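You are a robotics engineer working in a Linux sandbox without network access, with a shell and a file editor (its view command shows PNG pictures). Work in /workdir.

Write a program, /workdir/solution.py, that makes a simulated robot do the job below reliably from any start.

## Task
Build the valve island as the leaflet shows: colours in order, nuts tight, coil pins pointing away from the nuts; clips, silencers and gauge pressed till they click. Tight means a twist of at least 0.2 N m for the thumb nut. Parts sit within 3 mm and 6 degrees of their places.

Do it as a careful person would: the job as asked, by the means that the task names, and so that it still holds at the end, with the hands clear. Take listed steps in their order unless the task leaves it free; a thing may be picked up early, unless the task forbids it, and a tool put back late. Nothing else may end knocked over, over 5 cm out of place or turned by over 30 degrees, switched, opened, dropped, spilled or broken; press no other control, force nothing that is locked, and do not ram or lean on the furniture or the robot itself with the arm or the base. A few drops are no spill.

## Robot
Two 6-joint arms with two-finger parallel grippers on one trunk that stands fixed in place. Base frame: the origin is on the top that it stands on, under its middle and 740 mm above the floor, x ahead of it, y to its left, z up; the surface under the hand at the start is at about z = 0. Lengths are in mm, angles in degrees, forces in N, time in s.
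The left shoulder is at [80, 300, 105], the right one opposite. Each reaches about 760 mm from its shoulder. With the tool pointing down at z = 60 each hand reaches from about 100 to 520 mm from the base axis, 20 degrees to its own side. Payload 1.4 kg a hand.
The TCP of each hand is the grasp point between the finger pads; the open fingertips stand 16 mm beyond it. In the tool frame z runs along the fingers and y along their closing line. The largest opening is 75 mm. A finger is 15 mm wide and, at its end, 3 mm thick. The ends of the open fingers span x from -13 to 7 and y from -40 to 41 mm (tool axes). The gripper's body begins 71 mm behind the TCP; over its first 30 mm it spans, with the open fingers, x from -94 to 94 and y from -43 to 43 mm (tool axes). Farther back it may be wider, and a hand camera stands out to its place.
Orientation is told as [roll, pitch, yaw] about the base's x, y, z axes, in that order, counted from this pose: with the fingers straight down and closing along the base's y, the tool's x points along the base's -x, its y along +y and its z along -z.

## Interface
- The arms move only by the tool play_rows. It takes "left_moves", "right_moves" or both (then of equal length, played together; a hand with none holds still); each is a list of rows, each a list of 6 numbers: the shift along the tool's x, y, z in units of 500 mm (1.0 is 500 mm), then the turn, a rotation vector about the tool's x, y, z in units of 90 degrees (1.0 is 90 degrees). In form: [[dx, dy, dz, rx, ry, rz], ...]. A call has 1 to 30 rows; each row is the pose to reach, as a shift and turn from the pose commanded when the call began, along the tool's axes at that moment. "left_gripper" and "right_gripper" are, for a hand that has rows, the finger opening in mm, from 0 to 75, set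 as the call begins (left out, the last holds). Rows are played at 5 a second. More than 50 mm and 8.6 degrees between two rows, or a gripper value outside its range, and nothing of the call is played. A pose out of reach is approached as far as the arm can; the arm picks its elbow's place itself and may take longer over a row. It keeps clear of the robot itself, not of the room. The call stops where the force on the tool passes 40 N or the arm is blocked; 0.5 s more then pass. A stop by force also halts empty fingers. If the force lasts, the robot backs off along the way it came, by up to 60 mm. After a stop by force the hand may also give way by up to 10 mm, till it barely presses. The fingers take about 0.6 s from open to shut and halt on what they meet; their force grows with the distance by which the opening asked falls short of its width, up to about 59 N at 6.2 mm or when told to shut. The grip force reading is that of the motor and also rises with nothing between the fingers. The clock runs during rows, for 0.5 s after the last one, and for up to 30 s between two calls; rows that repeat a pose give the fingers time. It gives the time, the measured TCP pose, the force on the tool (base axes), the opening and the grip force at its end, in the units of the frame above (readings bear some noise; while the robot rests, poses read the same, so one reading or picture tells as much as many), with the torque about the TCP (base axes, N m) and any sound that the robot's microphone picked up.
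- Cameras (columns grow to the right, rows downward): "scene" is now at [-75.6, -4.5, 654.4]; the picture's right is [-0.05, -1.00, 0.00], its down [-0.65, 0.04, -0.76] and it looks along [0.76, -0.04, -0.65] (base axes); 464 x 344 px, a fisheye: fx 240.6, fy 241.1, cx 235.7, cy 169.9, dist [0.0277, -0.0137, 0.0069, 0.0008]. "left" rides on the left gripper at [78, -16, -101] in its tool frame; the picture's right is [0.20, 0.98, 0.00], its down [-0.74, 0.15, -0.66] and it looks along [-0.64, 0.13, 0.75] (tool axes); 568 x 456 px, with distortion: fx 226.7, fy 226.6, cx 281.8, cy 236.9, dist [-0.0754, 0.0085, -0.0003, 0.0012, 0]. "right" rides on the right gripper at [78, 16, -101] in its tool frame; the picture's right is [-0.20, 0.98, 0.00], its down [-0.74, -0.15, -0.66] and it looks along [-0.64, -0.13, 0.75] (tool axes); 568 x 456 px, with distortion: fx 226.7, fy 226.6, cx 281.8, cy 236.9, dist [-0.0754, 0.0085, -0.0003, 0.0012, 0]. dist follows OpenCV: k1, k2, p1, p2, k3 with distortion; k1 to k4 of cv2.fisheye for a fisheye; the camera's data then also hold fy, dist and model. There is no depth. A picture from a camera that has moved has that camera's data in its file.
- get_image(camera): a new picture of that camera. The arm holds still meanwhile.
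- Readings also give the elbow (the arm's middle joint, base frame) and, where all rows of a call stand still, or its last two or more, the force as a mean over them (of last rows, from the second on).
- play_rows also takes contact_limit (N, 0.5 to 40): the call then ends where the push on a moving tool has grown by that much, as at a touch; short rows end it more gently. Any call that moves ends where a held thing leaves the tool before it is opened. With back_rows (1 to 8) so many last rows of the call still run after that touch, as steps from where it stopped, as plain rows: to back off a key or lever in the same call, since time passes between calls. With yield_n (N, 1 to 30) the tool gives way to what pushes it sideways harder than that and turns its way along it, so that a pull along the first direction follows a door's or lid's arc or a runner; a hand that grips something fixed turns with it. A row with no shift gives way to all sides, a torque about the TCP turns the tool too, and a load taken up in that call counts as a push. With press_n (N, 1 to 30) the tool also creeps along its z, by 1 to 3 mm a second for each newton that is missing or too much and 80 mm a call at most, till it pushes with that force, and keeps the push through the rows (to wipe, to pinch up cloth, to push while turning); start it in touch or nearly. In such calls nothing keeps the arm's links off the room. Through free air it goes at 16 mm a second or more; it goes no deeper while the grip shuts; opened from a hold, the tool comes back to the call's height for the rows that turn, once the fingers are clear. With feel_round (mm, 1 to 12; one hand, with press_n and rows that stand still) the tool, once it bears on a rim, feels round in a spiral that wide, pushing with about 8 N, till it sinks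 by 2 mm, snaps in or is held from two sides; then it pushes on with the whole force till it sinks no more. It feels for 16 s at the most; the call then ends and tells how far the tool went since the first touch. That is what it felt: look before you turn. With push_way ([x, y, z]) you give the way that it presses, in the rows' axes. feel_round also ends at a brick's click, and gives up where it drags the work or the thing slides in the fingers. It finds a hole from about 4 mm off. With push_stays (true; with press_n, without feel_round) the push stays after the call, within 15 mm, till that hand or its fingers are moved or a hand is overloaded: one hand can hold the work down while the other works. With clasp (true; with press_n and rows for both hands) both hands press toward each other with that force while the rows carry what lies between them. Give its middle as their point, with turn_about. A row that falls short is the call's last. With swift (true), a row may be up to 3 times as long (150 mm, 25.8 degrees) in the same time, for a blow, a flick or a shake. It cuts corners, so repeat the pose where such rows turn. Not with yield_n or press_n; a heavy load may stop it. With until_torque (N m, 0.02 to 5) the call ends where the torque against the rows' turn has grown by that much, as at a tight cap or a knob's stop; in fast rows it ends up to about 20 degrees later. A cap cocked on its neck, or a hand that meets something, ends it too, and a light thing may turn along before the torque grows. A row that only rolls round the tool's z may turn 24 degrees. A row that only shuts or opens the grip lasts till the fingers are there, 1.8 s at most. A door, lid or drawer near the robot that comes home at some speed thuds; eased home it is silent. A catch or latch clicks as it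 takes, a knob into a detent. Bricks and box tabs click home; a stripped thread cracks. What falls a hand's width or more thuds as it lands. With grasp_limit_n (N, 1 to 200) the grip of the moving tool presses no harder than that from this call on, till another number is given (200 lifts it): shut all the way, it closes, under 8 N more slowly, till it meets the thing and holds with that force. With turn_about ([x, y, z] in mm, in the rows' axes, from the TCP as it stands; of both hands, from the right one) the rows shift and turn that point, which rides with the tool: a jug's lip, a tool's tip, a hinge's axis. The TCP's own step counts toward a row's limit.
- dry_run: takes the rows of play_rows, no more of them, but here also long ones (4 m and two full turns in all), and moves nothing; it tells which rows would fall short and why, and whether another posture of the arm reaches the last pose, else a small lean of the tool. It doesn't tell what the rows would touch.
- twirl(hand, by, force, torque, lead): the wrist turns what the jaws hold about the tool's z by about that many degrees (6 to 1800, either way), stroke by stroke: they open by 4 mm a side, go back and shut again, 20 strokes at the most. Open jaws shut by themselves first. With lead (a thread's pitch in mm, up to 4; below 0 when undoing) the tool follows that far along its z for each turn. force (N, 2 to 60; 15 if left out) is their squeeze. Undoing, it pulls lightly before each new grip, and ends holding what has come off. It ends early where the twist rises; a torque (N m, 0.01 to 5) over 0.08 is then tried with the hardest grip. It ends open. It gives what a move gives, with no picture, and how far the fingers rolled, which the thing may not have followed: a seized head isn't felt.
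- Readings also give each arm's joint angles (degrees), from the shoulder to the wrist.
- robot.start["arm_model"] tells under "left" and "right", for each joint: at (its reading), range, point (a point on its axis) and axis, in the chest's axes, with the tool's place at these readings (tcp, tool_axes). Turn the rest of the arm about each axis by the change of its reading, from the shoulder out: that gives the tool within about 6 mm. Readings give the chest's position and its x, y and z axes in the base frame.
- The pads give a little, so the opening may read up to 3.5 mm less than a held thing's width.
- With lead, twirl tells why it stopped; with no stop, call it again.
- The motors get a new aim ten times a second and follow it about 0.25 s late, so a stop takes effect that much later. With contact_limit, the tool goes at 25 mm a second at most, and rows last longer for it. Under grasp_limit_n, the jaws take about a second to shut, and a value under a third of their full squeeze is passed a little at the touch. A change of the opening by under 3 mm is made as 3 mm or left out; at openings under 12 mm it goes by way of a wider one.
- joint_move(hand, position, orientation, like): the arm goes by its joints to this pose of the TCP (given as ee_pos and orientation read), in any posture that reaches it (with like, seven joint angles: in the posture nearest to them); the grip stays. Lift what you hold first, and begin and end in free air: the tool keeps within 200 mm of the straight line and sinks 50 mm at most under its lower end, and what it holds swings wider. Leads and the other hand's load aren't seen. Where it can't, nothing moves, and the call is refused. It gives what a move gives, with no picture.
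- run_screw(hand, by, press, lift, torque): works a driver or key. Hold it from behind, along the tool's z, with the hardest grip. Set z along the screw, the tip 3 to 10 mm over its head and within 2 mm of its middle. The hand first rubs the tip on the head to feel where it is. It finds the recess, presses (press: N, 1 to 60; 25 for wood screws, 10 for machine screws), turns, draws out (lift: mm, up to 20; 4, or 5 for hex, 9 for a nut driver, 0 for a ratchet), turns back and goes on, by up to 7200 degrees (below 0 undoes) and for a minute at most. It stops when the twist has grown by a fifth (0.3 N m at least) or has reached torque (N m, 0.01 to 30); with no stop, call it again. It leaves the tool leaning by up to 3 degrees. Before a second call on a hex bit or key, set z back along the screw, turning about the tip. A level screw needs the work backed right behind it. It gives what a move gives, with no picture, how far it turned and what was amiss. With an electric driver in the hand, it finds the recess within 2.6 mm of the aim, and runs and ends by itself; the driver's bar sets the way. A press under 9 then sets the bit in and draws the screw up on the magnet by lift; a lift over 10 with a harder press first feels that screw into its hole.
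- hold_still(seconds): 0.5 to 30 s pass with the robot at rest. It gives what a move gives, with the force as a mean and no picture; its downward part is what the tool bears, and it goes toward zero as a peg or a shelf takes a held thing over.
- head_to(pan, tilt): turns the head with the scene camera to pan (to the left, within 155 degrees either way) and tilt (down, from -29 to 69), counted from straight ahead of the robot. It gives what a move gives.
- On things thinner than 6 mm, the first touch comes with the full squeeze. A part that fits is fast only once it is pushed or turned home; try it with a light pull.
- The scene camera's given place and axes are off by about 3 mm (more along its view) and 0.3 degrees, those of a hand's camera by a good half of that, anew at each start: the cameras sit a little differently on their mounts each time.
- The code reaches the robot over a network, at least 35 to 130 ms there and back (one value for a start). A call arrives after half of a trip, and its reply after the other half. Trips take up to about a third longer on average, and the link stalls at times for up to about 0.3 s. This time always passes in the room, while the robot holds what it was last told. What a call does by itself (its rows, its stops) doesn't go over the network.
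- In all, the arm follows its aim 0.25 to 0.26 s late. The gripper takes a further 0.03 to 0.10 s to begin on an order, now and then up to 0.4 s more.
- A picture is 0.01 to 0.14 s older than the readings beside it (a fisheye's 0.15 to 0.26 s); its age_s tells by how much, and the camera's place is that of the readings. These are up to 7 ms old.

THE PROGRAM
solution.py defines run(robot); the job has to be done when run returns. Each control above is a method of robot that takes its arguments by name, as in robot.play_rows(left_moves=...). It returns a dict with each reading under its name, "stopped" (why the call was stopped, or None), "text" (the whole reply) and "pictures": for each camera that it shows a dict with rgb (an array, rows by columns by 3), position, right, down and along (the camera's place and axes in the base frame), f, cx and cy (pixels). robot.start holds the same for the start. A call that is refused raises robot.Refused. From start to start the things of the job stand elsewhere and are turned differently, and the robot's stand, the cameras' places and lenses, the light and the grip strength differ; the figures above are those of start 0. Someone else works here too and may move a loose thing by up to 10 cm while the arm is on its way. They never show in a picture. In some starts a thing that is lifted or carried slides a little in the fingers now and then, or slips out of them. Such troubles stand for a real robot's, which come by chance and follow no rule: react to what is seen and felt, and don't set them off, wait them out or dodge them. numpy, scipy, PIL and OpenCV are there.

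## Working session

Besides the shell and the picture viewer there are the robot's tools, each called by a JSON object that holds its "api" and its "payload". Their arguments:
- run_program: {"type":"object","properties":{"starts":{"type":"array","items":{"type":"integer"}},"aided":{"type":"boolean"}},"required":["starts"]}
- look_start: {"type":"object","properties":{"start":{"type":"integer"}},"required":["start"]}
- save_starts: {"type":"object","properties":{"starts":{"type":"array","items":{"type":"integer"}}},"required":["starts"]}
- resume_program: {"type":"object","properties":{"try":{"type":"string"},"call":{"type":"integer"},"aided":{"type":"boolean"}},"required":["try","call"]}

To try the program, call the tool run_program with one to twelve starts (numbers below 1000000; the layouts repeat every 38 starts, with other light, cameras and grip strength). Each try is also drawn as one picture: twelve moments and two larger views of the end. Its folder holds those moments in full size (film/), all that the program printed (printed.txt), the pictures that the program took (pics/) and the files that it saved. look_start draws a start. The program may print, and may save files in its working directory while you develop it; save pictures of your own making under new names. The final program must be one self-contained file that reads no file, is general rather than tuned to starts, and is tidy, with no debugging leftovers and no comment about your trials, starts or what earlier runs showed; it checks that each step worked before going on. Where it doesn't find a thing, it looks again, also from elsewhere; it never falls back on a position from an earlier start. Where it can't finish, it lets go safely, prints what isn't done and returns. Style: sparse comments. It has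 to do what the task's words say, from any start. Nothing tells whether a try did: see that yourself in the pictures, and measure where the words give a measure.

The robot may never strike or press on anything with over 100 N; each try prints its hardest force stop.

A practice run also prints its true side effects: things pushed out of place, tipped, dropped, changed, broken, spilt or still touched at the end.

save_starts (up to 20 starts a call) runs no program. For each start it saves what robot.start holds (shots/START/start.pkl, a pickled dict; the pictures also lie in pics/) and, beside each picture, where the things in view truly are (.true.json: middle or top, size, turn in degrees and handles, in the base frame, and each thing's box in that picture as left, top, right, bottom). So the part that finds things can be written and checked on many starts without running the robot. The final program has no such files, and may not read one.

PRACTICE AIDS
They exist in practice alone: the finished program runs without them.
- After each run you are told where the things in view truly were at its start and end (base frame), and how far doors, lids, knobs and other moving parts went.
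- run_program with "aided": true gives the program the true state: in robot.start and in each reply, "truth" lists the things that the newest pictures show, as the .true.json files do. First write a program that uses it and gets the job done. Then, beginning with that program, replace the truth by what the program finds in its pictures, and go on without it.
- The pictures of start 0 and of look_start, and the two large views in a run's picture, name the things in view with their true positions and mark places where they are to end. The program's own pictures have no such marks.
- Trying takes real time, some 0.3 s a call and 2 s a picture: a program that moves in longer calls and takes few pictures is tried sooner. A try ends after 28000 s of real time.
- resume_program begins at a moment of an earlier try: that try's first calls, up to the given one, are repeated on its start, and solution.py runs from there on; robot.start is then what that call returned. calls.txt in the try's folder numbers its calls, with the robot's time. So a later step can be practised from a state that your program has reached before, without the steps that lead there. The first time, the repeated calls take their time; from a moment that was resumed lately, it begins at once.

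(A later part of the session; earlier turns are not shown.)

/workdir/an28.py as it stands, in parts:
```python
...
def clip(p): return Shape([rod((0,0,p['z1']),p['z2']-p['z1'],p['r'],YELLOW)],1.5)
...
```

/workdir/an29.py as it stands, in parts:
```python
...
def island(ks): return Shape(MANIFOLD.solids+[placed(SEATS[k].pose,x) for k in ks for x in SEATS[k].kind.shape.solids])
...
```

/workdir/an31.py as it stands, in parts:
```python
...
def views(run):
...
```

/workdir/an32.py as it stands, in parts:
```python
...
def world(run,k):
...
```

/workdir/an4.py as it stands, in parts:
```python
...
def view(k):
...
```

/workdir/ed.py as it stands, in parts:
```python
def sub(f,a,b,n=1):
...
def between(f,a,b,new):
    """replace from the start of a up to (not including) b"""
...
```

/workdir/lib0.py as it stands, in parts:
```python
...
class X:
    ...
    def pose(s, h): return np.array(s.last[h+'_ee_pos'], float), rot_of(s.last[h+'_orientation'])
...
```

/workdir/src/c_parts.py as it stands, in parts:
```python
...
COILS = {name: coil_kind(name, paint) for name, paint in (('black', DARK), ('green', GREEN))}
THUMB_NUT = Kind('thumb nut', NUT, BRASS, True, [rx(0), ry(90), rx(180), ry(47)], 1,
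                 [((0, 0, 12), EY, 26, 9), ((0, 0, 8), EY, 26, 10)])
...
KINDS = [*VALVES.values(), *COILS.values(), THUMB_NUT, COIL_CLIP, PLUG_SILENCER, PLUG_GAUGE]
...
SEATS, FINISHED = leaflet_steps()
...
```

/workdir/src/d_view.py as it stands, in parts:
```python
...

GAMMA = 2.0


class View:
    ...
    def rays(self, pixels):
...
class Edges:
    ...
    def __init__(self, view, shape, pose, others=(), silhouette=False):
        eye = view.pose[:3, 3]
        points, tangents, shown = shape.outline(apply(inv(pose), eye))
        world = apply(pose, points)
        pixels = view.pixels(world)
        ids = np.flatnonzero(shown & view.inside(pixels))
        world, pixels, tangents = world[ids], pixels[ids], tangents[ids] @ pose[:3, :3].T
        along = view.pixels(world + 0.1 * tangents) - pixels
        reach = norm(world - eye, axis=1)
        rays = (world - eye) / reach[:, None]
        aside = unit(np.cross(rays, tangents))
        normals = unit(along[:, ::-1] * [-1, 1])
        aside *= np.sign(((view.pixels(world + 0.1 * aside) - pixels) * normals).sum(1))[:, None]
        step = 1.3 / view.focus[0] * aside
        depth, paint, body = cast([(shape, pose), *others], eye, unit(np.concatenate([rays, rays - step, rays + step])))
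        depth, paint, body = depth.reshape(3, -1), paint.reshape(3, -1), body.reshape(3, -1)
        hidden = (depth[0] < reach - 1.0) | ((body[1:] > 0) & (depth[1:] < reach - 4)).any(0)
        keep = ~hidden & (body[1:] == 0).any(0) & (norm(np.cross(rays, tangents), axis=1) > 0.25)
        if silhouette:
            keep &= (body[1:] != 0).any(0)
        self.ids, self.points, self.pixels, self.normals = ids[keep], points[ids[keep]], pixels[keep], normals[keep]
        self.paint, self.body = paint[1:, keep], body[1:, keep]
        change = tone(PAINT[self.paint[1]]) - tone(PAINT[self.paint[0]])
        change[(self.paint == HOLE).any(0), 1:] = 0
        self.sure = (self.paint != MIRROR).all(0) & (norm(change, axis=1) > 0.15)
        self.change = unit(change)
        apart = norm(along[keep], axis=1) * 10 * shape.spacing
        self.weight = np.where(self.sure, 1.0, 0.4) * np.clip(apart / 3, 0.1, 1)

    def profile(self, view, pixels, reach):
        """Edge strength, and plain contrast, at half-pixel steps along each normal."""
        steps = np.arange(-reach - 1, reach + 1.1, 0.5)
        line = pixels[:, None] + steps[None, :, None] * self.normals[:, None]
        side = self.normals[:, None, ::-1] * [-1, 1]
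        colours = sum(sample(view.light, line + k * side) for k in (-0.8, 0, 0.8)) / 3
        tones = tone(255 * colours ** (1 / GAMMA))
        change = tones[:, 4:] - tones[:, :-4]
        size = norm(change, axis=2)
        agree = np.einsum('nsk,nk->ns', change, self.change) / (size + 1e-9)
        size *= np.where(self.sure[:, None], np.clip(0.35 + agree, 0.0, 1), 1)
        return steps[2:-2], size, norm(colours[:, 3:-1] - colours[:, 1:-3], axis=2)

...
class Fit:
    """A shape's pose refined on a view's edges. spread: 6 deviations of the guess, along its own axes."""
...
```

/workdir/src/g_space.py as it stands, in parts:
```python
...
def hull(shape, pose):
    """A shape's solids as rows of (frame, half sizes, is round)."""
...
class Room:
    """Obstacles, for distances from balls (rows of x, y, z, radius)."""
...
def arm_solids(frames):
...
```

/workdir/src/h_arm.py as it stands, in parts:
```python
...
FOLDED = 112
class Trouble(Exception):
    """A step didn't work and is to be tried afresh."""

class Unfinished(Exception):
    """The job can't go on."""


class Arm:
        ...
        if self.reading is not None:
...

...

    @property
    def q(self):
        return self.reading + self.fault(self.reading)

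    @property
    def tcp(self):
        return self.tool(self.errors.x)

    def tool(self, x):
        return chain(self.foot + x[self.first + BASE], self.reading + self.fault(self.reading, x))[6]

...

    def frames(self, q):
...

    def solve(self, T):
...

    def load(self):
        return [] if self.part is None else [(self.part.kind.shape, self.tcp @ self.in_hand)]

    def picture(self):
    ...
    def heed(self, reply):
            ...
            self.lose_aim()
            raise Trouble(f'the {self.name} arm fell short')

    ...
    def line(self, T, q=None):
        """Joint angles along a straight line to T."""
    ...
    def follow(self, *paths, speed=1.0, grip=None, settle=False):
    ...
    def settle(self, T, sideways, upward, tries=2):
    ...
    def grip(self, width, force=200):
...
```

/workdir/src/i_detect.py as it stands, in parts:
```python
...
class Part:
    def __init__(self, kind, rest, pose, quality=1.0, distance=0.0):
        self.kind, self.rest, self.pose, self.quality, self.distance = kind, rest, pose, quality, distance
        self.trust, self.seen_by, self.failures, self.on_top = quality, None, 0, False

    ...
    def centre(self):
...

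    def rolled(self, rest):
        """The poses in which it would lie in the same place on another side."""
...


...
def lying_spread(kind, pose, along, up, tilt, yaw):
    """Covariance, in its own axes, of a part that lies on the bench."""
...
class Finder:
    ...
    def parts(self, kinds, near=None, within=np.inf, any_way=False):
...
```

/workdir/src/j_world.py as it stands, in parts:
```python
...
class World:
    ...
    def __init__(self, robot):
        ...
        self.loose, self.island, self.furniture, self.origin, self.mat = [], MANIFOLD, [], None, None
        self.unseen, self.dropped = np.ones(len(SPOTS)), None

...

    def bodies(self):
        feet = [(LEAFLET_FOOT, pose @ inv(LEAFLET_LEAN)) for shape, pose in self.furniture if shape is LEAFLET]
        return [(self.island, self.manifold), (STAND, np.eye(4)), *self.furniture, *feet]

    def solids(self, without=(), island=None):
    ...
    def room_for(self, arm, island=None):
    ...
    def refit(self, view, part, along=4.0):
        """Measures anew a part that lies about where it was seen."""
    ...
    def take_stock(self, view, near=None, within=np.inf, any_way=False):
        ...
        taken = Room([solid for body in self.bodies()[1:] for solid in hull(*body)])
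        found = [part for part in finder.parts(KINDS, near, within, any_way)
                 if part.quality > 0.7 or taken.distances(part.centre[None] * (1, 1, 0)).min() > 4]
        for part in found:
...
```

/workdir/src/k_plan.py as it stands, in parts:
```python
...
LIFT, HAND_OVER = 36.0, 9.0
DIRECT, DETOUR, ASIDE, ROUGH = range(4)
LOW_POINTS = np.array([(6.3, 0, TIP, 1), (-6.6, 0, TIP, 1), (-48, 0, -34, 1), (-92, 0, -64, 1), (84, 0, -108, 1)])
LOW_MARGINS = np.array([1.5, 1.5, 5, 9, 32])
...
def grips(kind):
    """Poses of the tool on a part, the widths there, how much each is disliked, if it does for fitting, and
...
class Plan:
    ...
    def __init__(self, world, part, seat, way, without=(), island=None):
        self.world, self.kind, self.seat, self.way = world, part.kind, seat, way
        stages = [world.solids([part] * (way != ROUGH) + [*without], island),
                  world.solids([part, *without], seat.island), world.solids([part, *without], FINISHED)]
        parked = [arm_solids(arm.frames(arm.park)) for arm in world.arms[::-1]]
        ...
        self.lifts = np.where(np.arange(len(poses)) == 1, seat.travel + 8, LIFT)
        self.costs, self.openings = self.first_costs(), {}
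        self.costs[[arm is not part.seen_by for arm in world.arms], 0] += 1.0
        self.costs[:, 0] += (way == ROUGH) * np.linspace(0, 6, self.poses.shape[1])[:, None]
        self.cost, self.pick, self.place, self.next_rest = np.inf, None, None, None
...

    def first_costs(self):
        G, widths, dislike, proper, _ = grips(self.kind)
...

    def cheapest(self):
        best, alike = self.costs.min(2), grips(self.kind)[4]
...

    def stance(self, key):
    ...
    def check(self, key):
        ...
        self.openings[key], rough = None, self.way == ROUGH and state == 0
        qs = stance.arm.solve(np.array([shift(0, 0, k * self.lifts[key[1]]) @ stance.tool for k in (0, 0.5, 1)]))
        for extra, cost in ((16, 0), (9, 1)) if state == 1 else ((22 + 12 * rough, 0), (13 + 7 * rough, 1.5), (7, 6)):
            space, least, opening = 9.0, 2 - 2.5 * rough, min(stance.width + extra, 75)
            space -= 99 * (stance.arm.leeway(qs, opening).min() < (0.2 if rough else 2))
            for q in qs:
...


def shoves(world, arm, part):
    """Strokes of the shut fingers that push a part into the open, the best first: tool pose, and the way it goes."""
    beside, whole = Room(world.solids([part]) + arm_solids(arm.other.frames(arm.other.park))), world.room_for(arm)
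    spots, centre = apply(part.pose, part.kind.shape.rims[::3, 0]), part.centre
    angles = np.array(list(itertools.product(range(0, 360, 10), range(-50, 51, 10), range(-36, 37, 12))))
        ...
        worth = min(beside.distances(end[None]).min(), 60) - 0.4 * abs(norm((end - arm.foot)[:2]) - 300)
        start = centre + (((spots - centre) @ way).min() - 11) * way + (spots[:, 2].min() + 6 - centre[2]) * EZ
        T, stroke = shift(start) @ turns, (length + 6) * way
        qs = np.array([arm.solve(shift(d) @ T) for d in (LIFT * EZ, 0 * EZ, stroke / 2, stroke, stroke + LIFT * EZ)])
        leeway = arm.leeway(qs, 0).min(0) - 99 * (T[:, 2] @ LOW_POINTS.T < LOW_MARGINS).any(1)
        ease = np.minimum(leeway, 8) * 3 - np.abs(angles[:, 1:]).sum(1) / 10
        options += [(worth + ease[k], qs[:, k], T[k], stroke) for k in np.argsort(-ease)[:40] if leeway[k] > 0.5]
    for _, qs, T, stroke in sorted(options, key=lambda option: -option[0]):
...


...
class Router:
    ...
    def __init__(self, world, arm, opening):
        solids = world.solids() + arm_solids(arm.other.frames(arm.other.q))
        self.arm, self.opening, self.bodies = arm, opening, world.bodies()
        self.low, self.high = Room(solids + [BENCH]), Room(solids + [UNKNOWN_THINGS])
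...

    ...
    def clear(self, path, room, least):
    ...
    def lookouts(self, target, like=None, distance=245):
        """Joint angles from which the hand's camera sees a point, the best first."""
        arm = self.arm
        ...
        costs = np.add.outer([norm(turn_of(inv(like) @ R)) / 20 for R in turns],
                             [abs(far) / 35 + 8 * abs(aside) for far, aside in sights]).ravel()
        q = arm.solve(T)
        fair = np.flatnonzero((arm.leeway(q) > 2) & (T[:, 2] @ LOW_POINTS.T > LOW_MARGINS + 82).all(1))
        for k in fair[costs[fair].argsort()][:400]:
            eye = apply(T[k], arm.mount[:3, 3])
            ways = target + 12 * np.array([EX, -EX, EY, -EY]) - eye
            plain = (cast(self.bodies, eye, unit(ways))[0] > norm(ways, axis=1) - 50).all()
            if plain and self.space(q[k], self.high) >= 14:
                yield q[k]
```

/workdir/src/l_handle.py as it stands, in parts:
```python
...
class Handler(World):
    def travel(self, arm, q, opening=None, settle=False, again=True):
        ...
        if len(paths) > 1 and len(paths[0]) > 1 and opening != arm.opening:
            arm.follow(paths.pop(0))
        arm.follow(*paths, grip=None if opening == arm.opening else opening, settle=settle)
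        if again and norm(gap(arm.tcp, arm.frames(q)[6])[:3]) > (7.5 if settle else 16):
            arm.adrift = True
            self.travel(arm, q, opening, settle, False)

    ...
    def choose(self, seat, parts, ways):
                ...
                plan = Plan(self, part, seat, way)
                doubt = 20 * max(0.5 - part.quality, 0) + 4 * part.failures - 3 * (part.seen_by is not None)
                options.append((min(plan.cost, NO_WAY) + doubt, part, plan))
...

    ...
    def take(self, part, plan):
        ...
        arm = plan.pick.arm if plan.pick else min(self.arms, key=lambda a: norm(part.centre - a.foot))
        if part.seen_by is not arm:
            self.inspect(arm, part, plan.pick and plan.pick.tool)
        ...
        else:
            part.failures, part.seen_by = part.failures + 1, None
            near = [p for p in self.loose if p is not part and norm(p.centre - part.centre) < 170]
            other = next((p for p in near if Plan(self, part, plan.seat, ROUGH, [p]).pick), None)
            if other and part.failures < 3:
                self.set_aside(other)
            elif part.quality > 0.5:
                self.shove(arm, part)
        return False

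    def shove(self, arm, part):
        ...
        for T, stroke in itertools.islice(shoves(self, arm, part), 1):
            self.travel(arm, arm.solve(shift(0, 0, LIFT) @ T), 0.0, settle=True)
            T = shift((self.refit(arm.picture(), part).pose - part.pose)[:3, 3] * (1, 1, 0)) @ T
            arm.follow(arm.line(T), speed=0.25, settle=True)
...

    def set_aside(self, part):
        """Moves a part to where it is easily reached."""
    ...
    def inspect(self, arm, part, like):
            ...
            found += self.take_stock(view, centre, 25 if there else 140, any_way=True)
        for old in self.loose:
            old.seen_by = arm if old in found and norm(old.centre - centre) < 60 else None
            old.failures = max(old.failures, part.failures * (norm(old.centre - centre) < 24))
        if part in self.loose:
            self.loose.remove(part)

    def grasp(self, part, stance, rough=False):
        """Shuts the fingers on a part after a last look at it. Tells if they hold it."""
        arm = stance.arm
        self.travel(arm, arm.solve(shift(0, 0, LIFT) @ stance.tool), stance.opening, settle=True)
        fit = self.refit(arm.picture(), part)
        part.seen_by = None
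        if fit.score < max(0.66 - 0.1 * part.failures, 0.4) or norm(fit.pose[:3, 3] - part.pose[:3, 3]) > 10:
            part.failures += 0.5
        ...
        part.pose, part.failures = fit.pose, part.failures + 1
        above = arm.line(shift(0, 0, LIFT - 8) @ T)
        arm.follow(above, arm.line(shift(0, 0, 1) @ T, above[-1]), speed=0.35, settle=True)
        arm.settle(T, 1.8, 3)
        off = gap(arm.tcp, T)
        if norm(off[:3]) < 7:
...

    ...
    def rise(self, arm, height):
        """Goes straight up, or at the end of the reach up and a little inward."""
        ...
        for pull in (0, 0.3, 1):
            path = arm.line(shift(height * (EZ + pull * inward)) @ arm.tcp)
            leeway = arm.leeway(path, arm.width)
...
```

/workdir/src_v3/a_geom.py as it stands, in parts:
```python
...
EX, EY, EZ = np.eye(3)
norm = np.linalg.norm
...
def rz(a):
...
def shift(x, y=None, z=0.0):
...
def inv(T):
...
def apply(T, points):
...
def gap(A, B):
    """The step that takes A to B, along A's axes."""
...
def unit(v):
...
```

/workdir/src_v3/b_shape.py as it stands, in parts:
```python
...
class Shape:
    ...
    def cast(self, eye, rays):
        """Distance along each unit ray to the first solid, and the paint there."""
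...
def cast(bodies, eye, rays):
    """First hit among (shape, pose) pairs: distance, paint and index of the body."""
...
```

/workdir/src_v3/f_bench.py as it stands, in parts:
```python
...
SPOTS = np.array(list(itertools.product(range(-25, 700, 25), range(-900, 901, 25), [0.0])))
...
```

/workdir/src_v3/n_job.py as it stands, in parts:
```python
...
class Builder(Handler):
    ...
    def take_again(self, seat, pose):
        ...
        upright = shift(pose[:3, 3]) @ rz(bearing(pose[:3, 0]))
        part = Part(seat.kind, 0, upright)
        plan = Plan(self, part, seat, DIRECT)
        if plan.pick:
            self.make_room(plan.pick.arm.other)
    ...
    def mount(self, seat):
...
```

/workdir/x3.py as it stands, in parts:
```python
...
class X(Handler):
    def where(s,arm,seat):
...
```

```bash
cd /workdir && cp -r src src_v4 && PYTHONPATH=. python - <<'E'
from ed import *
# --- phantoms
sub('j_world.py',"""        found = [part for part in finder.parts(KINDS, near, within, any_way)
""","""        kinds = [kind for kind in KINDS if any(seat.kind is kind for seat in self.to_fill)]
        self.loose = [part for part in self.loose if part.kind in kinds]
        found = [part for part in finder.parts(kinds, near, within, any_way)
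""")
sub('j_world.py',"""    def bodies(self):
""","""    @property
    def to_fill(self):
        return [seat for seat in SEATS if len(seat.island.solids) >= len(self.island.solids)]

    @property
    def doubtful(self):
        return [part for part in self.loose if part.quality < 0.5]

    def bodies(self):
""")
sub('k_plan.py',"""        stages = [world.solids([part] * (way != ROUGH) + [*without], island),
""","""        self.daring = (way == ROUGH) * (1.7 + min(part.failures, 2))
        ignored = [p for p in world.doubtful if p is not part] if way == ROUGH else [part]
        stages = [world.solids([*ignored, *without], island),
""")
# --- floor, slanted approach, daring
sub('k_plan.py',"""        self.costs, self.openings = self.first_costs(), {}
        self.costs[[arm is not part.seen_by for arm in world.arms], 0] += 1.0
""","""        self.costs, self.openings = self.first_costs(min(part.bottom, 0)), {}
        self.costs[[arm not in part.seen_by for arm in world.arms], 0] += 1.0
""")
between('k_plan.py',"    def first_costs(self):","    def cheapest(self):",'''    def first_costs(self, floor):
        G, widths, dislike, proper, _ = grips(self.kind)
        T = self.poses[:, :, None] @ G
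        lean = np.degrees(np.arcsin(np.clip(T[..., 2, 0], -1, 1)))
        heights = T[..., 2, :] @ LOW_POINTS.T - (np.abs(T[..., 2, 1]) * (widths / 2 + 6))[..., None]
        heights[0] += self.daring * np.array([0, 0, 0.5, 1.5, 1]) - floor
        ok = (T[..., 2, 2] < -0.4) & (np.abs(T[..., 2, 1]) < 0.26) & (heights > LOW_MARGINS).all(-1)
        ok[1] &= proper & (lean[1] > self.seat.leans[0] - 1) & (lean[1] < self.seat.leans[1] + 1)
        costs, state = np.full((2, *ok.shape), np.inf), np.nonzero(ok)[0]
        T, lean, opening = T[ok], lean[ok], widths[0] + (7 if self.daring else 13)
        for cost, arm in zip(costs, self.world.arms):
            q, raised = arm.solve(T), arm.solve(arm.over(T, self.lifts[state]))
            leeway = np.minimum(arm.leeway(q, opening), arm.leeway(raised, opening) + 1)
            strain = (np.abs(q[:, 4]) / 60 + np.abs(q[:, 5]) / 150 + np.maximum(q[:, 1] - 20, 0) / 25
                      + 12 / np.maximum(leeway, 1) + np.maximum(1 - leeway, 0) * 3 + np.abs(lean + 10) / 20)
            cost[ok] = np.where(leeway > 3 - self.daring * (state == 0), strain + 4 * arm.missed(T), np.inf)
        return costs + dislike / 2

''')
sub('k_plan.py',"""        qs = stance.arm.solve(np.array([shift(0, 0, k * self.lifts[key[1]]) @ stance.tool for k in (0, 0.5, 1)]))
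""","""        qs = stance.arm.solve(np.array([stance.arm.over(stance.tool, k * self.lifts[key[1]]) for k in (0, 0.5, 1)]))
""")
sub('k_plan.py',"""(stance.arm.leeway(qs, opening).min() < (0.2 if rough else 2))""","""(stance.arm.leeway(qs, opening).min() < 2 - rough * self.daring)""")
sub('k_plan.py',"""    beside, whole = Room(world.solids([part]) + arm_solids(arm.other.frames(arm.other.park))), world.room_for(arm)
""","""    solids = world.solids([part, *world.doubtful]) + arm_solids(arm.other.frames(arm.other.park))
    beside, whole = Room(solids), Room(solids + hull(*part.body))
""")
sub('k_plan.py',"""        qs = np.array([arm.solve(shift(d) @ T) for d in (LIFT * EZ, 0 * EZ, stroke / 2, stroke, stroke + LIFT * EZ)])
""","""        done = shift(stroke) @ T
        qs = arm.solve(np.array([arm.over(T, LIFT), T, shift(stroke / 2) @ T, done, arm.over(done, LIFT)]))
""")
sub('k_plan.py',"""np.abs(angles[:, 1:]).sum(1) / 10
""","""np.abs(angles[:, 1:]).sum(1) / 10 - 15 * arm.missed(T)
""")
sub('k_plan.py',"""(spots[:, 2].min() + 6 - centre[2]) * EZ""","""(part.bottom + 6 - centre[2]) * EZ""")
sub('h_arm.py',"""    def load(self):
""",'''    def over(self, T, height):
        """Poses from which the hand comes down to these; next to its own foot it comes in at a slant."""
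        outward, closing, raised = (T[..., :3, 3] - self.foot) * (1, 1, 0), T[..., :3, 1], T.copy()
        slant = unit(outward) * np.clip((140 - norm(outward, axis=-1, keepdims=True)) / 60, 0, 1)
        slant -= closing * (closing * slant).sum(-1, keepdims=True)
        raised[..., :3, 3] += np.asarray(height)[..., None] * (EZ + slant)
        return raised

    def missed(self, T):
        """How often a step has failed from about these poses."""
        offs = [(inv(miss) @ T - np.eye(4))[:, :3] for miss in self.misses]
        return sum((norm(off[..., 3], axis=1) < 25) & (norm(off[..., :3], axis=(1, 2)) < 0.3) for off in offs)

    def load(self):
''')
sub('h_arm.py',"""class Unfinished(Exception):""",'''class Shortfall(Trouble):
    """The arm stopped short of a pose."""


class Unfinished(Exception):''')
sub('h_arm.py',"raise Trouble(f'the {self.name} arm fell short')","raise Shortfall(f'the {self.name} arm fell short')")
# --- parts
sub('i_detect.py',"self.trust, self.seen_by, self.failures, self.on_top = quality, None, 0, False","self.trust, self.seen_by, self.failures, self.on_top = quality, (), 0, False")
sub('i_detect.py',"""    def rolled(self, rest):""","""    @property
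    def bottom(self):
        return apply(self.pose, self.kind.shape.rims[:, 0])[:, 2].min()

    def rolled(self, rest):""")
# --- handler
sub('l_handle.py',"""            arm.follow(paths.pop(0))
""","""            arm.follow(paths.pop(0))
        if opening != arm.opening and max(path[:, 2].max() for path in paths) > FOLDED:
            arm.grip(opening)
""")
sub('l_handle.py',"- 3 * (part.seen_by is not None)","- 3 * bool(part.seen_by)")
sub('l_handle.py',"if part.seen_by is not arm:","if arm not in part.seen_by:")
sub('l_handle.py',"part.failures, part.seen_by = part.failures + 1, None","part.failures, part.seen_by = part.failures + 1, ()")
sub('l_handle.py',"""            if other and part.failures < 3:
                self.set_aside(other)
            elif part.quality > 0.5:
""","""            if other and part.failures < 4:
                self.set_aside(other)
            elif part.quality > 0.5 and part.failures > 2:
""")
sub('l_handle.py',"""            self.travel(arm, arm.solve(shift(0, 0, LIFT) @ T), 0.0, settle=True)
""","""            arm.misses.append(T)
            self.travel(arm, arm.solve(arm.over(T, LIFT)), 0.0, settle=True)
""")
between('l_handle.py',"        for old in self.loose:\n            old.seen_by","    def grasp(","""        self.inspected.append((part, view.pose[:3, 3]))
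        for new in self.loose:
            before = [old for old, _ in self.inspected if norm(new.centre - old.centre) < 24]
            new.failures = max(old.failures for old in [new, *before])
            seen_by = {arm, *part.seen_by} if part in before else {arm}
            new.seen_by = seen_by if new in found and norm(new.centre - centre) < 60 else ()
        if part in self.loose:
            self.loose.remove(part)

""")
sub('l_handle.py',"""        self.travel(arm, arm.solve(shift(0, 0, LIFT) @ stance.tool), stance.opening, settle=True)
        fit = self.refit(arm.picture(), part)
        part.seen_by = None
""","""        self.travel(arm, arm.solve(arm.over(stance.tool, LIFT)), stance.opening, settle=True)
        fit = self.refit(arm.picture(), part)
        part.seen_by = ()
""")
sub('l_handle.py',"""        above = arm.line(shift(0, 0, LIFT - 8) @ T)
        arm.follow(above, arm.line(shift(0, 0, 1) @ T, above[-1]), speed=0.35, settle=True)
        arm.settle(T, 1.8, 3)
""","""        above = arm.line(arm.over(T, LIFT - 8))
        with contextlib.suppress(Shortfall):
            arm.follow(above, arm.line(shift(0, 0, 1) @ T, above[-1]), speed=0.35, settle=True)
            arm.settle(T, 1.8, 3)
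""")
sub('l_handle.py',"""        self.loose.remove(part)
        self.rise(stance.arm, LIFT)
""","""        self.loose.remove(part)
        self.inspected.clear()
        self.rise(stance.arm, LIFT)
""")
sub('l_handle.py',"path = arm.line(shift(height * (EZ + pull * inward)) @ arm.tcp)","path = arm.line(shift(height * pull * inward) @ arm.over(arm.tcp, height))")
sub('j_world.py',"self.unseen, self.dropped = np.ones(len(SPOTS)), None","self.unseen, self.dropped, self.inspected = np.ones(len(SPOTS)), None, []")
# --- views
sub('k_plan.py',"self.arm, self.opening, self.bodies = arm, opening, world.bodies()","self.arm, self.opening, self.bodies, self.inspected = arm, opening, world.bodies(), world.inspected")
sub('k_plan.py','''"""Joint angles from which the hand's camera sees a point, the best first."""''','''"""Joint angles from which the hand's camera sees a point, the best first: from a new side, without glare."""''')
sub('k_plan.py',"""        q = arm.solve(T)
        fair =""","""        q, eyes = arm.solve(T), T[:, :3] @ arm.mount[:, 3]
        sides = unit(eyes - target)
        costs += np.interp(sides[:, 2], (0.92, GLARE), (0, 4))
        for part, eye in self.inspected:
            costs += 2 * (norm(part.centre - target) < 30) * (sides @ unit(eye - target) > 0.96)
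        fair =""")
sub('k_plan.py',"""            eye = apply(T[k], arm.mount[:3, 3])
            ways = target + 12 * np.array([EX, -EX, EY, -EY]) - eye
            plain = (cast(self.bodies, eye, unit(ways))[0] > norm(ways, axis=1) - 50).all()
""","""            ways = target + 12 * np.array([EX, -EX, EY, -EY]) - eyes[k]
            plain = (cast(self.bodies, eyes[k], unit(ways))[0] > norm(ways, axis=1) - 50).all()
""")
sub('k_plan.py',"""[abs(far) / 35 + 8 * abs(aside) for far, aside in sights]""","""[abs(far) / 35 + 30 * aside ** 2 + 3 * abs(aside) for far, aside in sights]""")
sub('d_view.py',"GAMMA = 2.0\n","GAMMA = 2.0\nGLARE = 0.96  # seen more steeply than this, flat tops shine\n")
sub('d_view.py',"""        self.change = unit(change)
""","""        self.change, self.matt = unit(change), (rays[keep, 2] > -GLARE) | (shape.radius > 100) | silhouette
""")
sub('d_view.py',"size *= np.where(self.sure[:, None], np.clip","size *= np.where((self.sure & self.matt)[:, None], np.clip")
# --- take again
sub('n_job.py',"""        part = Part(seat.kind, 0, upright)
""","""        part = Part(seat.kind, 0, upright)
        part.failures = 3
""")
E
sed -n '/^def unit/,/^$/p' src/a_geom.py; python build.py; python lint.py | grep -v "unused local"
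cat > an67.py <<'E'
from replay import *
from an31 import views
for run,idx,kind,rest,xy,yaw in (('117',(502,516,539),THUMB_NUT,2,None,0),('114',(485,499,646),COILS['green'],0,None,-175),('133',(591,1052),COILS['black'],None,None,0)):
    for i,v,o,screens,snap,n,k in views('runs/017_start'+run):
        if i in idx and rest is not None:
            c={'117':(332,156),'114':(174.7,-327.5)}[run]; p=Part(kind,rest,shift(*c)@rz(yaw)@kind.rests[rest])
            f=Fit(v,kind.shape,p.pose,lying_spread(kind,p.pose,4,1.5,.3,6),screens); print(run,i,round(f.score,2),gap(p.pose,f.pose),unit(v.pose[:3,3]-p.centre)[2])
E
python an67.py
```

```text
def unit(v):
    return v / (norm(v, axis=-1, keepdims=True) + 1e-12)

2423 lines
unused globals []
never read []
never set ['Refused', 'default_rng', 'get_image', 'head_to', 'hold_still', 'joint_move', 'normal', 'play_rows', 'start', 'suppress']
long lines []
117 502 0.54 [ 0.83 -1.18  3.01 -0.01  0.02  0.01] 0.9932670385959469
117 516 0.54 [ 2.19 -1.08  3.13 -0.    0.02  0.01] 0.9930627107612077
117 539 0.56 [ 1.23 -1.97  3.01 -0.01  0.02  0.01] 0.9954847414472636
114 485 0.88 [ 1.95  1.84 -0.64  0.02 -0.03  0.67] 0.9976889056523649
114 499 0.89 [ 1.9   1.35 -0.71  0.03 -0.03  0.79] 0.9979766015594325
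114 646 0.9 [ 1.65  1.35 -0.7   0.05 -0.03  0.89] 0.9947577206049333
```

```bash
cd /workdir && ls && wc -l src/*.py && ls runs | tail -20
```

```text
an1.py
an10.py
an11.py
an12.py
an13.py
an14.py
an15.py
an16.py
an17.py
an18.py
an19.py
an2.py
an20.py
an21.py
an22.py
an23.py
an24.py
an25.py
an26.py
an27.py
an28.py
an29.py
an3.py
an30.py
an31.py
an32.py
an33.py
an34.py
an35.py
an36.py
an4.py
an40.py
an41.py
an42.py
an43.py
an44.py
an45.py
an46.py
an47.py
an48.py
an49.py
an5.py
an50.py
an51.py
an52.py
an53.py
an54.py
an55.py
an56.py
an57.py
an58.py
an59.py
an6.py
an60.py
an61.py
an62.py
an63.py
an64.py
an65.py
an66.py
an67.py
an7.py
an8.py
an9.py
build.py
cal.pkl
cam0.py
col.pkl
dev.py
e1.py
e2.py
e3.py
ed.py
fall.pkl
kin_chk.py
lay.pkl
lib0.py
lint.py
logs
man.pkl
man38.pkl
man_cams.pkl
mock0.py
pics
rec.py
replay.py
runs
self.pkl
sh.py
shots
solution.py
src
src_v1
src_v2
src_v3
src_v4
start0
tools.py
tr.py
v
x1.py
x2.py
x3.py
x4.py
x5.py
x6.py
    87 src/a_geom.py
   132 src/b_shape.py
   149 src/c_parts.py
   159 src/d_view.py
    49 src/e_kin.py
    74 src/f_bench.py
   133 src/g_space.py
   265 src/h_arm.py
   232 src/i_detect.py
   176 src/j_world.py
   295 src/k_plan.py
   328 src/l_handle.py
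   197 src/m_fit.py
   147 src/n_job.py
  2423 total
016_start12
016_start13
016_start15
016_start23
016_start24
016_start35
016_start8
016_start9
017_start114
017_start116
017_start117
017_start121
017_start124
017_start126
017_start131
017_start132
017_start133
017_start140
017_start142
017_start144
```

```bash
cd /workdir && cat an65.py an66.py replay.py && cat rec.py
```

```text
from an32 import *
from an57 import why
CASES={'114':(17,PLUG_SILENCER,0,(603,-510),160),'140':(18,PLUG_GAUGE,2,(536,-613),0),'132':(15,COIL_CLIP,0,(133.4,-319),0),'126':(15,COIL_CLIP,0,(6.3,-353),0),'114c':(10,COILS['green'],0,(174.7,-327.5),-175),'116':(3,VALVES['silver'],0,(79,427),-7),'140b':(18,PLUG_GAUGE,2,(550,-550),0)}
def case(c):
    k,kind,rest,xy,yaw=CASES[c]; W=world('runs/017_start'+c[:3],k)
    W.loose=[p for p in W.loose if norm(p.centre[:2]-xy)>30 and p.kind is not kind and p.quality>.6]
    p=Part(kind,rest,shift(*xy)@rz(yaw)@kind.rests[rest]); W.loose.append(p); return W,p,SEATS[k]
if __name__=='__main__':
  for c in sys.argv[1:]:
    W,p,seat=case(c); print(c,'base',[W.errors.x[a.first+BASE].round(1) for a in W.arms][1],'off',W.errors.x[24+OFFSET].round(1),'leaflet',W.furniture[0][1][:3,3].round(),[(q.kind.name,q.centre[:2].round()) for q in W.loose if norm(q.centre-p.centre)<200])
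    why(W,p,seat); _,plan=W.choose(seat,[p],(DIRECT,DETOUR,ROUGH)); print('  plan',plan.way,plan.cost,plan.pick and lean(plan.pick.tool))
from replay import *
from an57 import why
run,k,end=sys.argv[1],int(sys.argv[2]),int(sys.argv[3])
W=replay('runs/017_start'+run,k,end); seat=SEATS[k]
print(stock(W)); print('mat',W.mat.ravel(),[P[:3,3].round() for _,P in W.furniture])
for p in [p for p in W.loose if p.kind is seat.kind]:
    print(p.centre,p.pose[:3,2]); why(W,p,seat)
    for way in (DETOUR,ROUGH):
        plan=Plan(W,p,seat,way); print(way,plan.cost,len(plan.openings),'spots',[s[:2] for s in free_spots(W,Room(W.solids([p],FINISHED)),p)])
        import collections; C=collections.Counter()
        for key,o in plan.openings.items():
            if o is None:
                st=plan.stance(key); C[key[1] if key[1]<2 else 2,st.arm.name,str([(b[0],tuple(b[2].tolist())) for b in blockers(W,p,st.arm,st.arm.solve(st.tool),st.width+7)])]+=1
        print(C.most_common(6))
"""replay a logged run from a seat's snapshot up to a call"""
from an32 import *
from an32 import _restore
class Stop(BaseException): pass
class Rep:
    Refused=KeyError
    def __init__(s,log,i,end): s.log,s.i,s.end=log,i,end; s.start=unpack(log[0][2])
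    def __getattr__(s,name):
        def call(**k):
            if s.i>s.end: raise Stop('end')
            n,kk,o=s.log[s.i]
            if n!=name: raise Stop(f'diverged at {s.i}: {name} vs {n}')
            s.i+=1; return unpack(o)
        return call
def replay(run,k,end,hook=None):
    log,notes=pickle.load(open(run+'/log.pkl','rb')); n=next(n for n in notes if n[1]=='seat' and n[2]==k)
    r=Rep(log,n[0],end); W=Builder(r)
    last=[l[2] for l in log[:n[0]] if 'left_ee_pos' in l[2]][-1]
    for a in W.arms: a.reading=None; a.read(last)
    _restore(W,n[3],k)
    if hook: hook(W)
    try: W.mount(SEATS[k])
    except Stop as e: print('stop',e)
    return W
def stock(W,c=None,r=250): return [(p.kind.name,p.rest,tuple(p.centre[:2].round().astype(int).tolist()),round(float(p.quality),2)) for p in W.loose if c is None or norm(p.centre[:2]-c[:2])<r]
def blockers(W,p,arm,q,opening):
    S=W.solids([p]); f=arm.frames(q); groups=[moved(f[6],b) for b in hand_balls(arm.side,round(opening))]+[arm_balls(f)+[0,0,0,6]]
    R=Room(S); out=[]
    for g,b in enumerate(groups):
        d=(R.distances(b[:,:3])-b[:,3]).min(1); j=d.argmin()
        if d[j]<4: out.append((g,round(d[j],1),S[j][0][:3,3].round(),S[j][1].round()))
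    return out
import pickle as _pk, traceback as _tb, time as _time
NOTES, TRACE = [], []
class _Rec:
    def __init__(s, robot):
        s._r, s.log, s.Refused = robot, [], robot.Refused
        s.start = robot.start; s.log.append(('start', {}, s._pack(robot.start))); s.time = 0
    def _pack(s, o):
        o = dict(o)
        if o.get('pictures'): o['pictures'] = {k: {**p, 'rgb': cv2.imencode('.png', np.asarray(p['rgb']))[1]} for k, p in o['pictures'].items()}
        return o
    def __getattr__(s, name):
        f = getattr(s._r, name)
        def call(**k):
            try: o = f(**k)
            except s.Refused as e:
                s.log.append((name, k, {'refused': str(e)})); T('REFUSED', name, str(e)[:150]); raise
            s.log.append((name, k, s._pack(o))); s.time = o.get('time', s.time)
            for l in o.get('text', '').splitlines():
                if l.startswith(('heard', 'stopped')) or 'out of reach' in l: T('  >', l.replace('out of reach, approached as far as the arm can', '')[:80])
            return o
        return call
def note(*a): NOTES.append((len(_REC.log),) + a)
def T(*a):
    f = lambda x: ('%.2f' % x if abs(x) < 1.5 else '%.1f' % x) if isinstance(x, (float, np.floating)) else '[' + ' '.join('%.1f' % v for v in x.ravel()) + ']' if isinstance(x, np.ndarray) else str(x)
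    TRACE.append('%d #%d ' % (_REC.time, len(_REC.log) - 1) + ' '.join(map(f, a)))
def _wrap(cls, name, after=None, before=None):
    f = getattr(cls, name)
    def g(s, *a, **k):
        if before: before(s, *a, **k)
        try: r = f(s, *a, **k)
        except Exception as e:
            if not getattr(e, 'told', 0):
                if not isinstance(e, (Trouble, Unfinished)): T('ODD', _tb.format_exc())
                e.told = 1; T('TROUBLE', str(e)[:60], '<'.join(x.name for x in _tb.extract_tb(e.__traceback__)[::-1] if x.name != 'g')[:70])
            raise
        if after: after(s, r, *a, **k)
        return r
    setattr(cls, name, g)
def _snap(W):
    arm = lambda a: dict(aim=a.aim, adrift=a.adrift, park=a.park, opening=a.opening, mount=a.mount)
    return dict(x=W.errors.x.copy(), P=W.errors.P.copy(), origin=W.origin, mat=W.mat, unseen=W.unseen.copy(), furniture=[p for _, p in W.furniture], arms=[arm(a) for a in W.arms],
                loose=[(KINDS.index(p.kind), p.rest, p.pose, p.quality, p.trust, p.failures) for p in W.loose])
def _restore(W, d, k):
    W.errors.x, W.errors.P, W.origin, W.mat, W.unseen = d['x'].copy(), d['P'].copy(), d['origin'], d['mat'], d['unseen'].copy()
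    W.furniture = list(zip((LEAFLET, RAIL), d['furniture'])); W.island = SEATS[k].island; W.loose = []
    for a, e in zip(W.arms, d['arms']): a.__dict__.update(e)
    for kind, rest, pose, q, t, f in d['loose']:
        p = Part(KINDS[kind], rest, pose, q); p.trust, p.failures = t, f; W.loose.append(p)
_FITS = []
_wrap(Fit, '__init__', lambda s, r, *a, **k: (_FITS.append(s.score), _FITS.__delitem__(slice(0, -400))))
def _s0(s, *a, **k): del _FITS[:]
_wrap(World, 'sight', lambda s, r, v, *a, **k: setattr(v, 'score', max(_FITS[-3:], default=0.)), _s0)
_wrap(World, 'sight_held', lambda s, r, v: setattr(v, 'held', max(_FITS, default=0.)), _s0)
_lean = lambda T_: int(round(np.degrees(np.arcsin(T_[2, 0]))))
def _pic(s, v): s.last = v; note('pic', s.name, v.pose, s.tcp, s.width)
_wrap(Arm, 'picture', _pic)
_wrap(Builder, 'prepare', lambda s, r: T('prepared', s.manifold[:2, 3], len(s.loose), 'weak', [p.kind.name for p in s.loose if p.quality < .4]))
_wrap(Builder, 'mount', lambda s, r, seat: T('DONE', seat.name, 'cpu %d' % _time.process_time()), lambda s, seat: (note('seat', SEATS.index(seat), _snap(s)), T('==', SEATS.index(seat), seat.name)))
_wrap(Builder, 'inspect', lambda s, r, arm, part, like: T(' inspect', arm.name, part.kind.name, part.centre[:2], [('%s r%d %.2f' % (p.kind.name, p.rest, p.quality)) for p in s.loose if p.seen_by]))
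def _refit(s, r, v, part, *a): s.lastfit = r.score, gap(part.pose, r.pose)[:3]
_wrap(Builder, 'refit', _refit)
_wrap(Builder, 'grasp', lambda s, r, part, st, rough=False: T(' grasp', 'ok' if r else 'FAIL', st.arm.name, 'lean', _lean(st.tool), 'w', st.arm.width, st.width, st.opening, 'ROUGH' * rough, 'fit', *s.lastfit, 'off', gap(inv(st.grip), st.arm.in_hand)[:3] if r else ''))
_wrap(Builder, 'lay_down', lambda s, r, st, rest: T(' laid', st.part_pose[:2, 3], rest))
for _n in ('search', 'set_aside', 'put_away', 'recover', 'take_again', 'look_on', 'relocate', 'shove'):
    _wrap(Builder, _n, None, lambda s, *a, _n=_n, **k: T(' +' + _n, getattr(getattr(a[0], 'kind', a[0]), 'name', '') if a else ''))
_wrap(Builder, 'fetch'); _wrap(Builder, 'fit'); _wrap(Builder, 'clear_ahead')
_wrap(Builder, 'find_on', lambda s, r, seat, v: (note('on', SEATS.index(seat), v.pose, s.manifold), T(' on', v.score, None if r is None else gap(s.manifold @ seat.pose, r))))
def _m0(s): s.h0, s.o0 = s.arm.in_hand, s.offset
def _m1(s, r):
    v = s.arm.last; note('measure', SEATS.index(s.seat), s.arm.name, v.pose, s.world.manifold, s.arm.tcp, s.arm.in_hand, s.arm.width)
    T('  m', v.score, v.held, s.offset, 'was', s.o0, 'slid', gap(inv(s.h0), inv(s.arm.in_hand))[[0, 2, 4]])
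_wrap(Fitting, 'measure', _m1, _m0)
_wrap(Fitting, 'enter', None, lambda s: T(' enter', s.arm.name, 'lean', _lean(s.goal(0)), s.opening))
_wrap(Fitting, 'feel', lambda s, r, m, f: T('  felt', s.offset), lambda s, m, f: T('  feel', f, s.offset))
_wrap(Fitting, 'lower', lambda s, r: T('  lowered', s.offset))
_wrap(Fitting, 'press', lambda s, r: T('  pressed', s.arm.snapped, s.offset, [round(o[s.arm.name + '_force'][2]) for _, _, o in _REC.log[s.n0:]]), lambda s: setattr(s, 'n0', len(_REC.log)))
_wrap(Fitting, 'sweep', lambda s, r: T('  sweep', np.array(r), s.yaw))
def _roll(s, r, to, h, *a, **k):
    if not hasattr(s, 'rolls'): s.rolls = []
    off = (inv(s.on_nut(to, h) @ DOWN) @ s.arm.tcp)[:3, 3]; s.rolls.append('%.0f/%.0f' % (norm(off[:2]), off[2]) + (':%.0f' % (100 * s.arm.twist) if a else ''))
_wrap(Fitting, 'turn', _roll); _wrap(Fitting, 'go_back', _roll); _wrap(Fitting, 'screw')
_wrap(Arm, 'jump', lambda s, r, q: T(' jump', s.name))
def _tight(s, r, idle):
    T('  rolls', ' '.join(s.rolls)); s.rolls = []
    T('  tight', r, idle, [round(100 * o[s.arm.name + '_wrist_torque'][2]) for _, _, o in _REC.log[s.n0 + 1:]], 'by', s.y0 - s.yaw)
_wrap(Fitting, 'tighten', _tight, lambda s, idle: s.__dict__.update(n0=len(_REC.log), y0=s.yaw))
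_wrap(Finder, 'fallen', lambda s, r, kind, near, others: (note('fallen', KINDS.index(kind), near, s.view.pose, s.screens[0][1]), T('  fallen', kind.name, *((None,) if r is None else ('r%d' % r.rest, r.quality, r.centre, 'up', r.pose[2, :3])))))
_run = run
def run(robot):
    global _REC
    _REC = _Rec(robot); t = _time.time()
    try: _run(_REC)
    except Exception: T('CRASH', _tb.format_exc()); print(_tb.format_exc()[-200:])
    finally:
        _pk.dump((_REC.log, NOTES), open('log.pkl', 'wb')); open('trace.txt', 'w').write('\n'.join(TRACE) + '\n')
        print('done', sum(' DONE' in l for l in TRACE), 'troubles', sum('TROUBLE' in l for l in TRACE), 'calls', len(_REC.log), 'real %.0f cpu %.0f' % (_time.time() - t, _time.process_time()))
```

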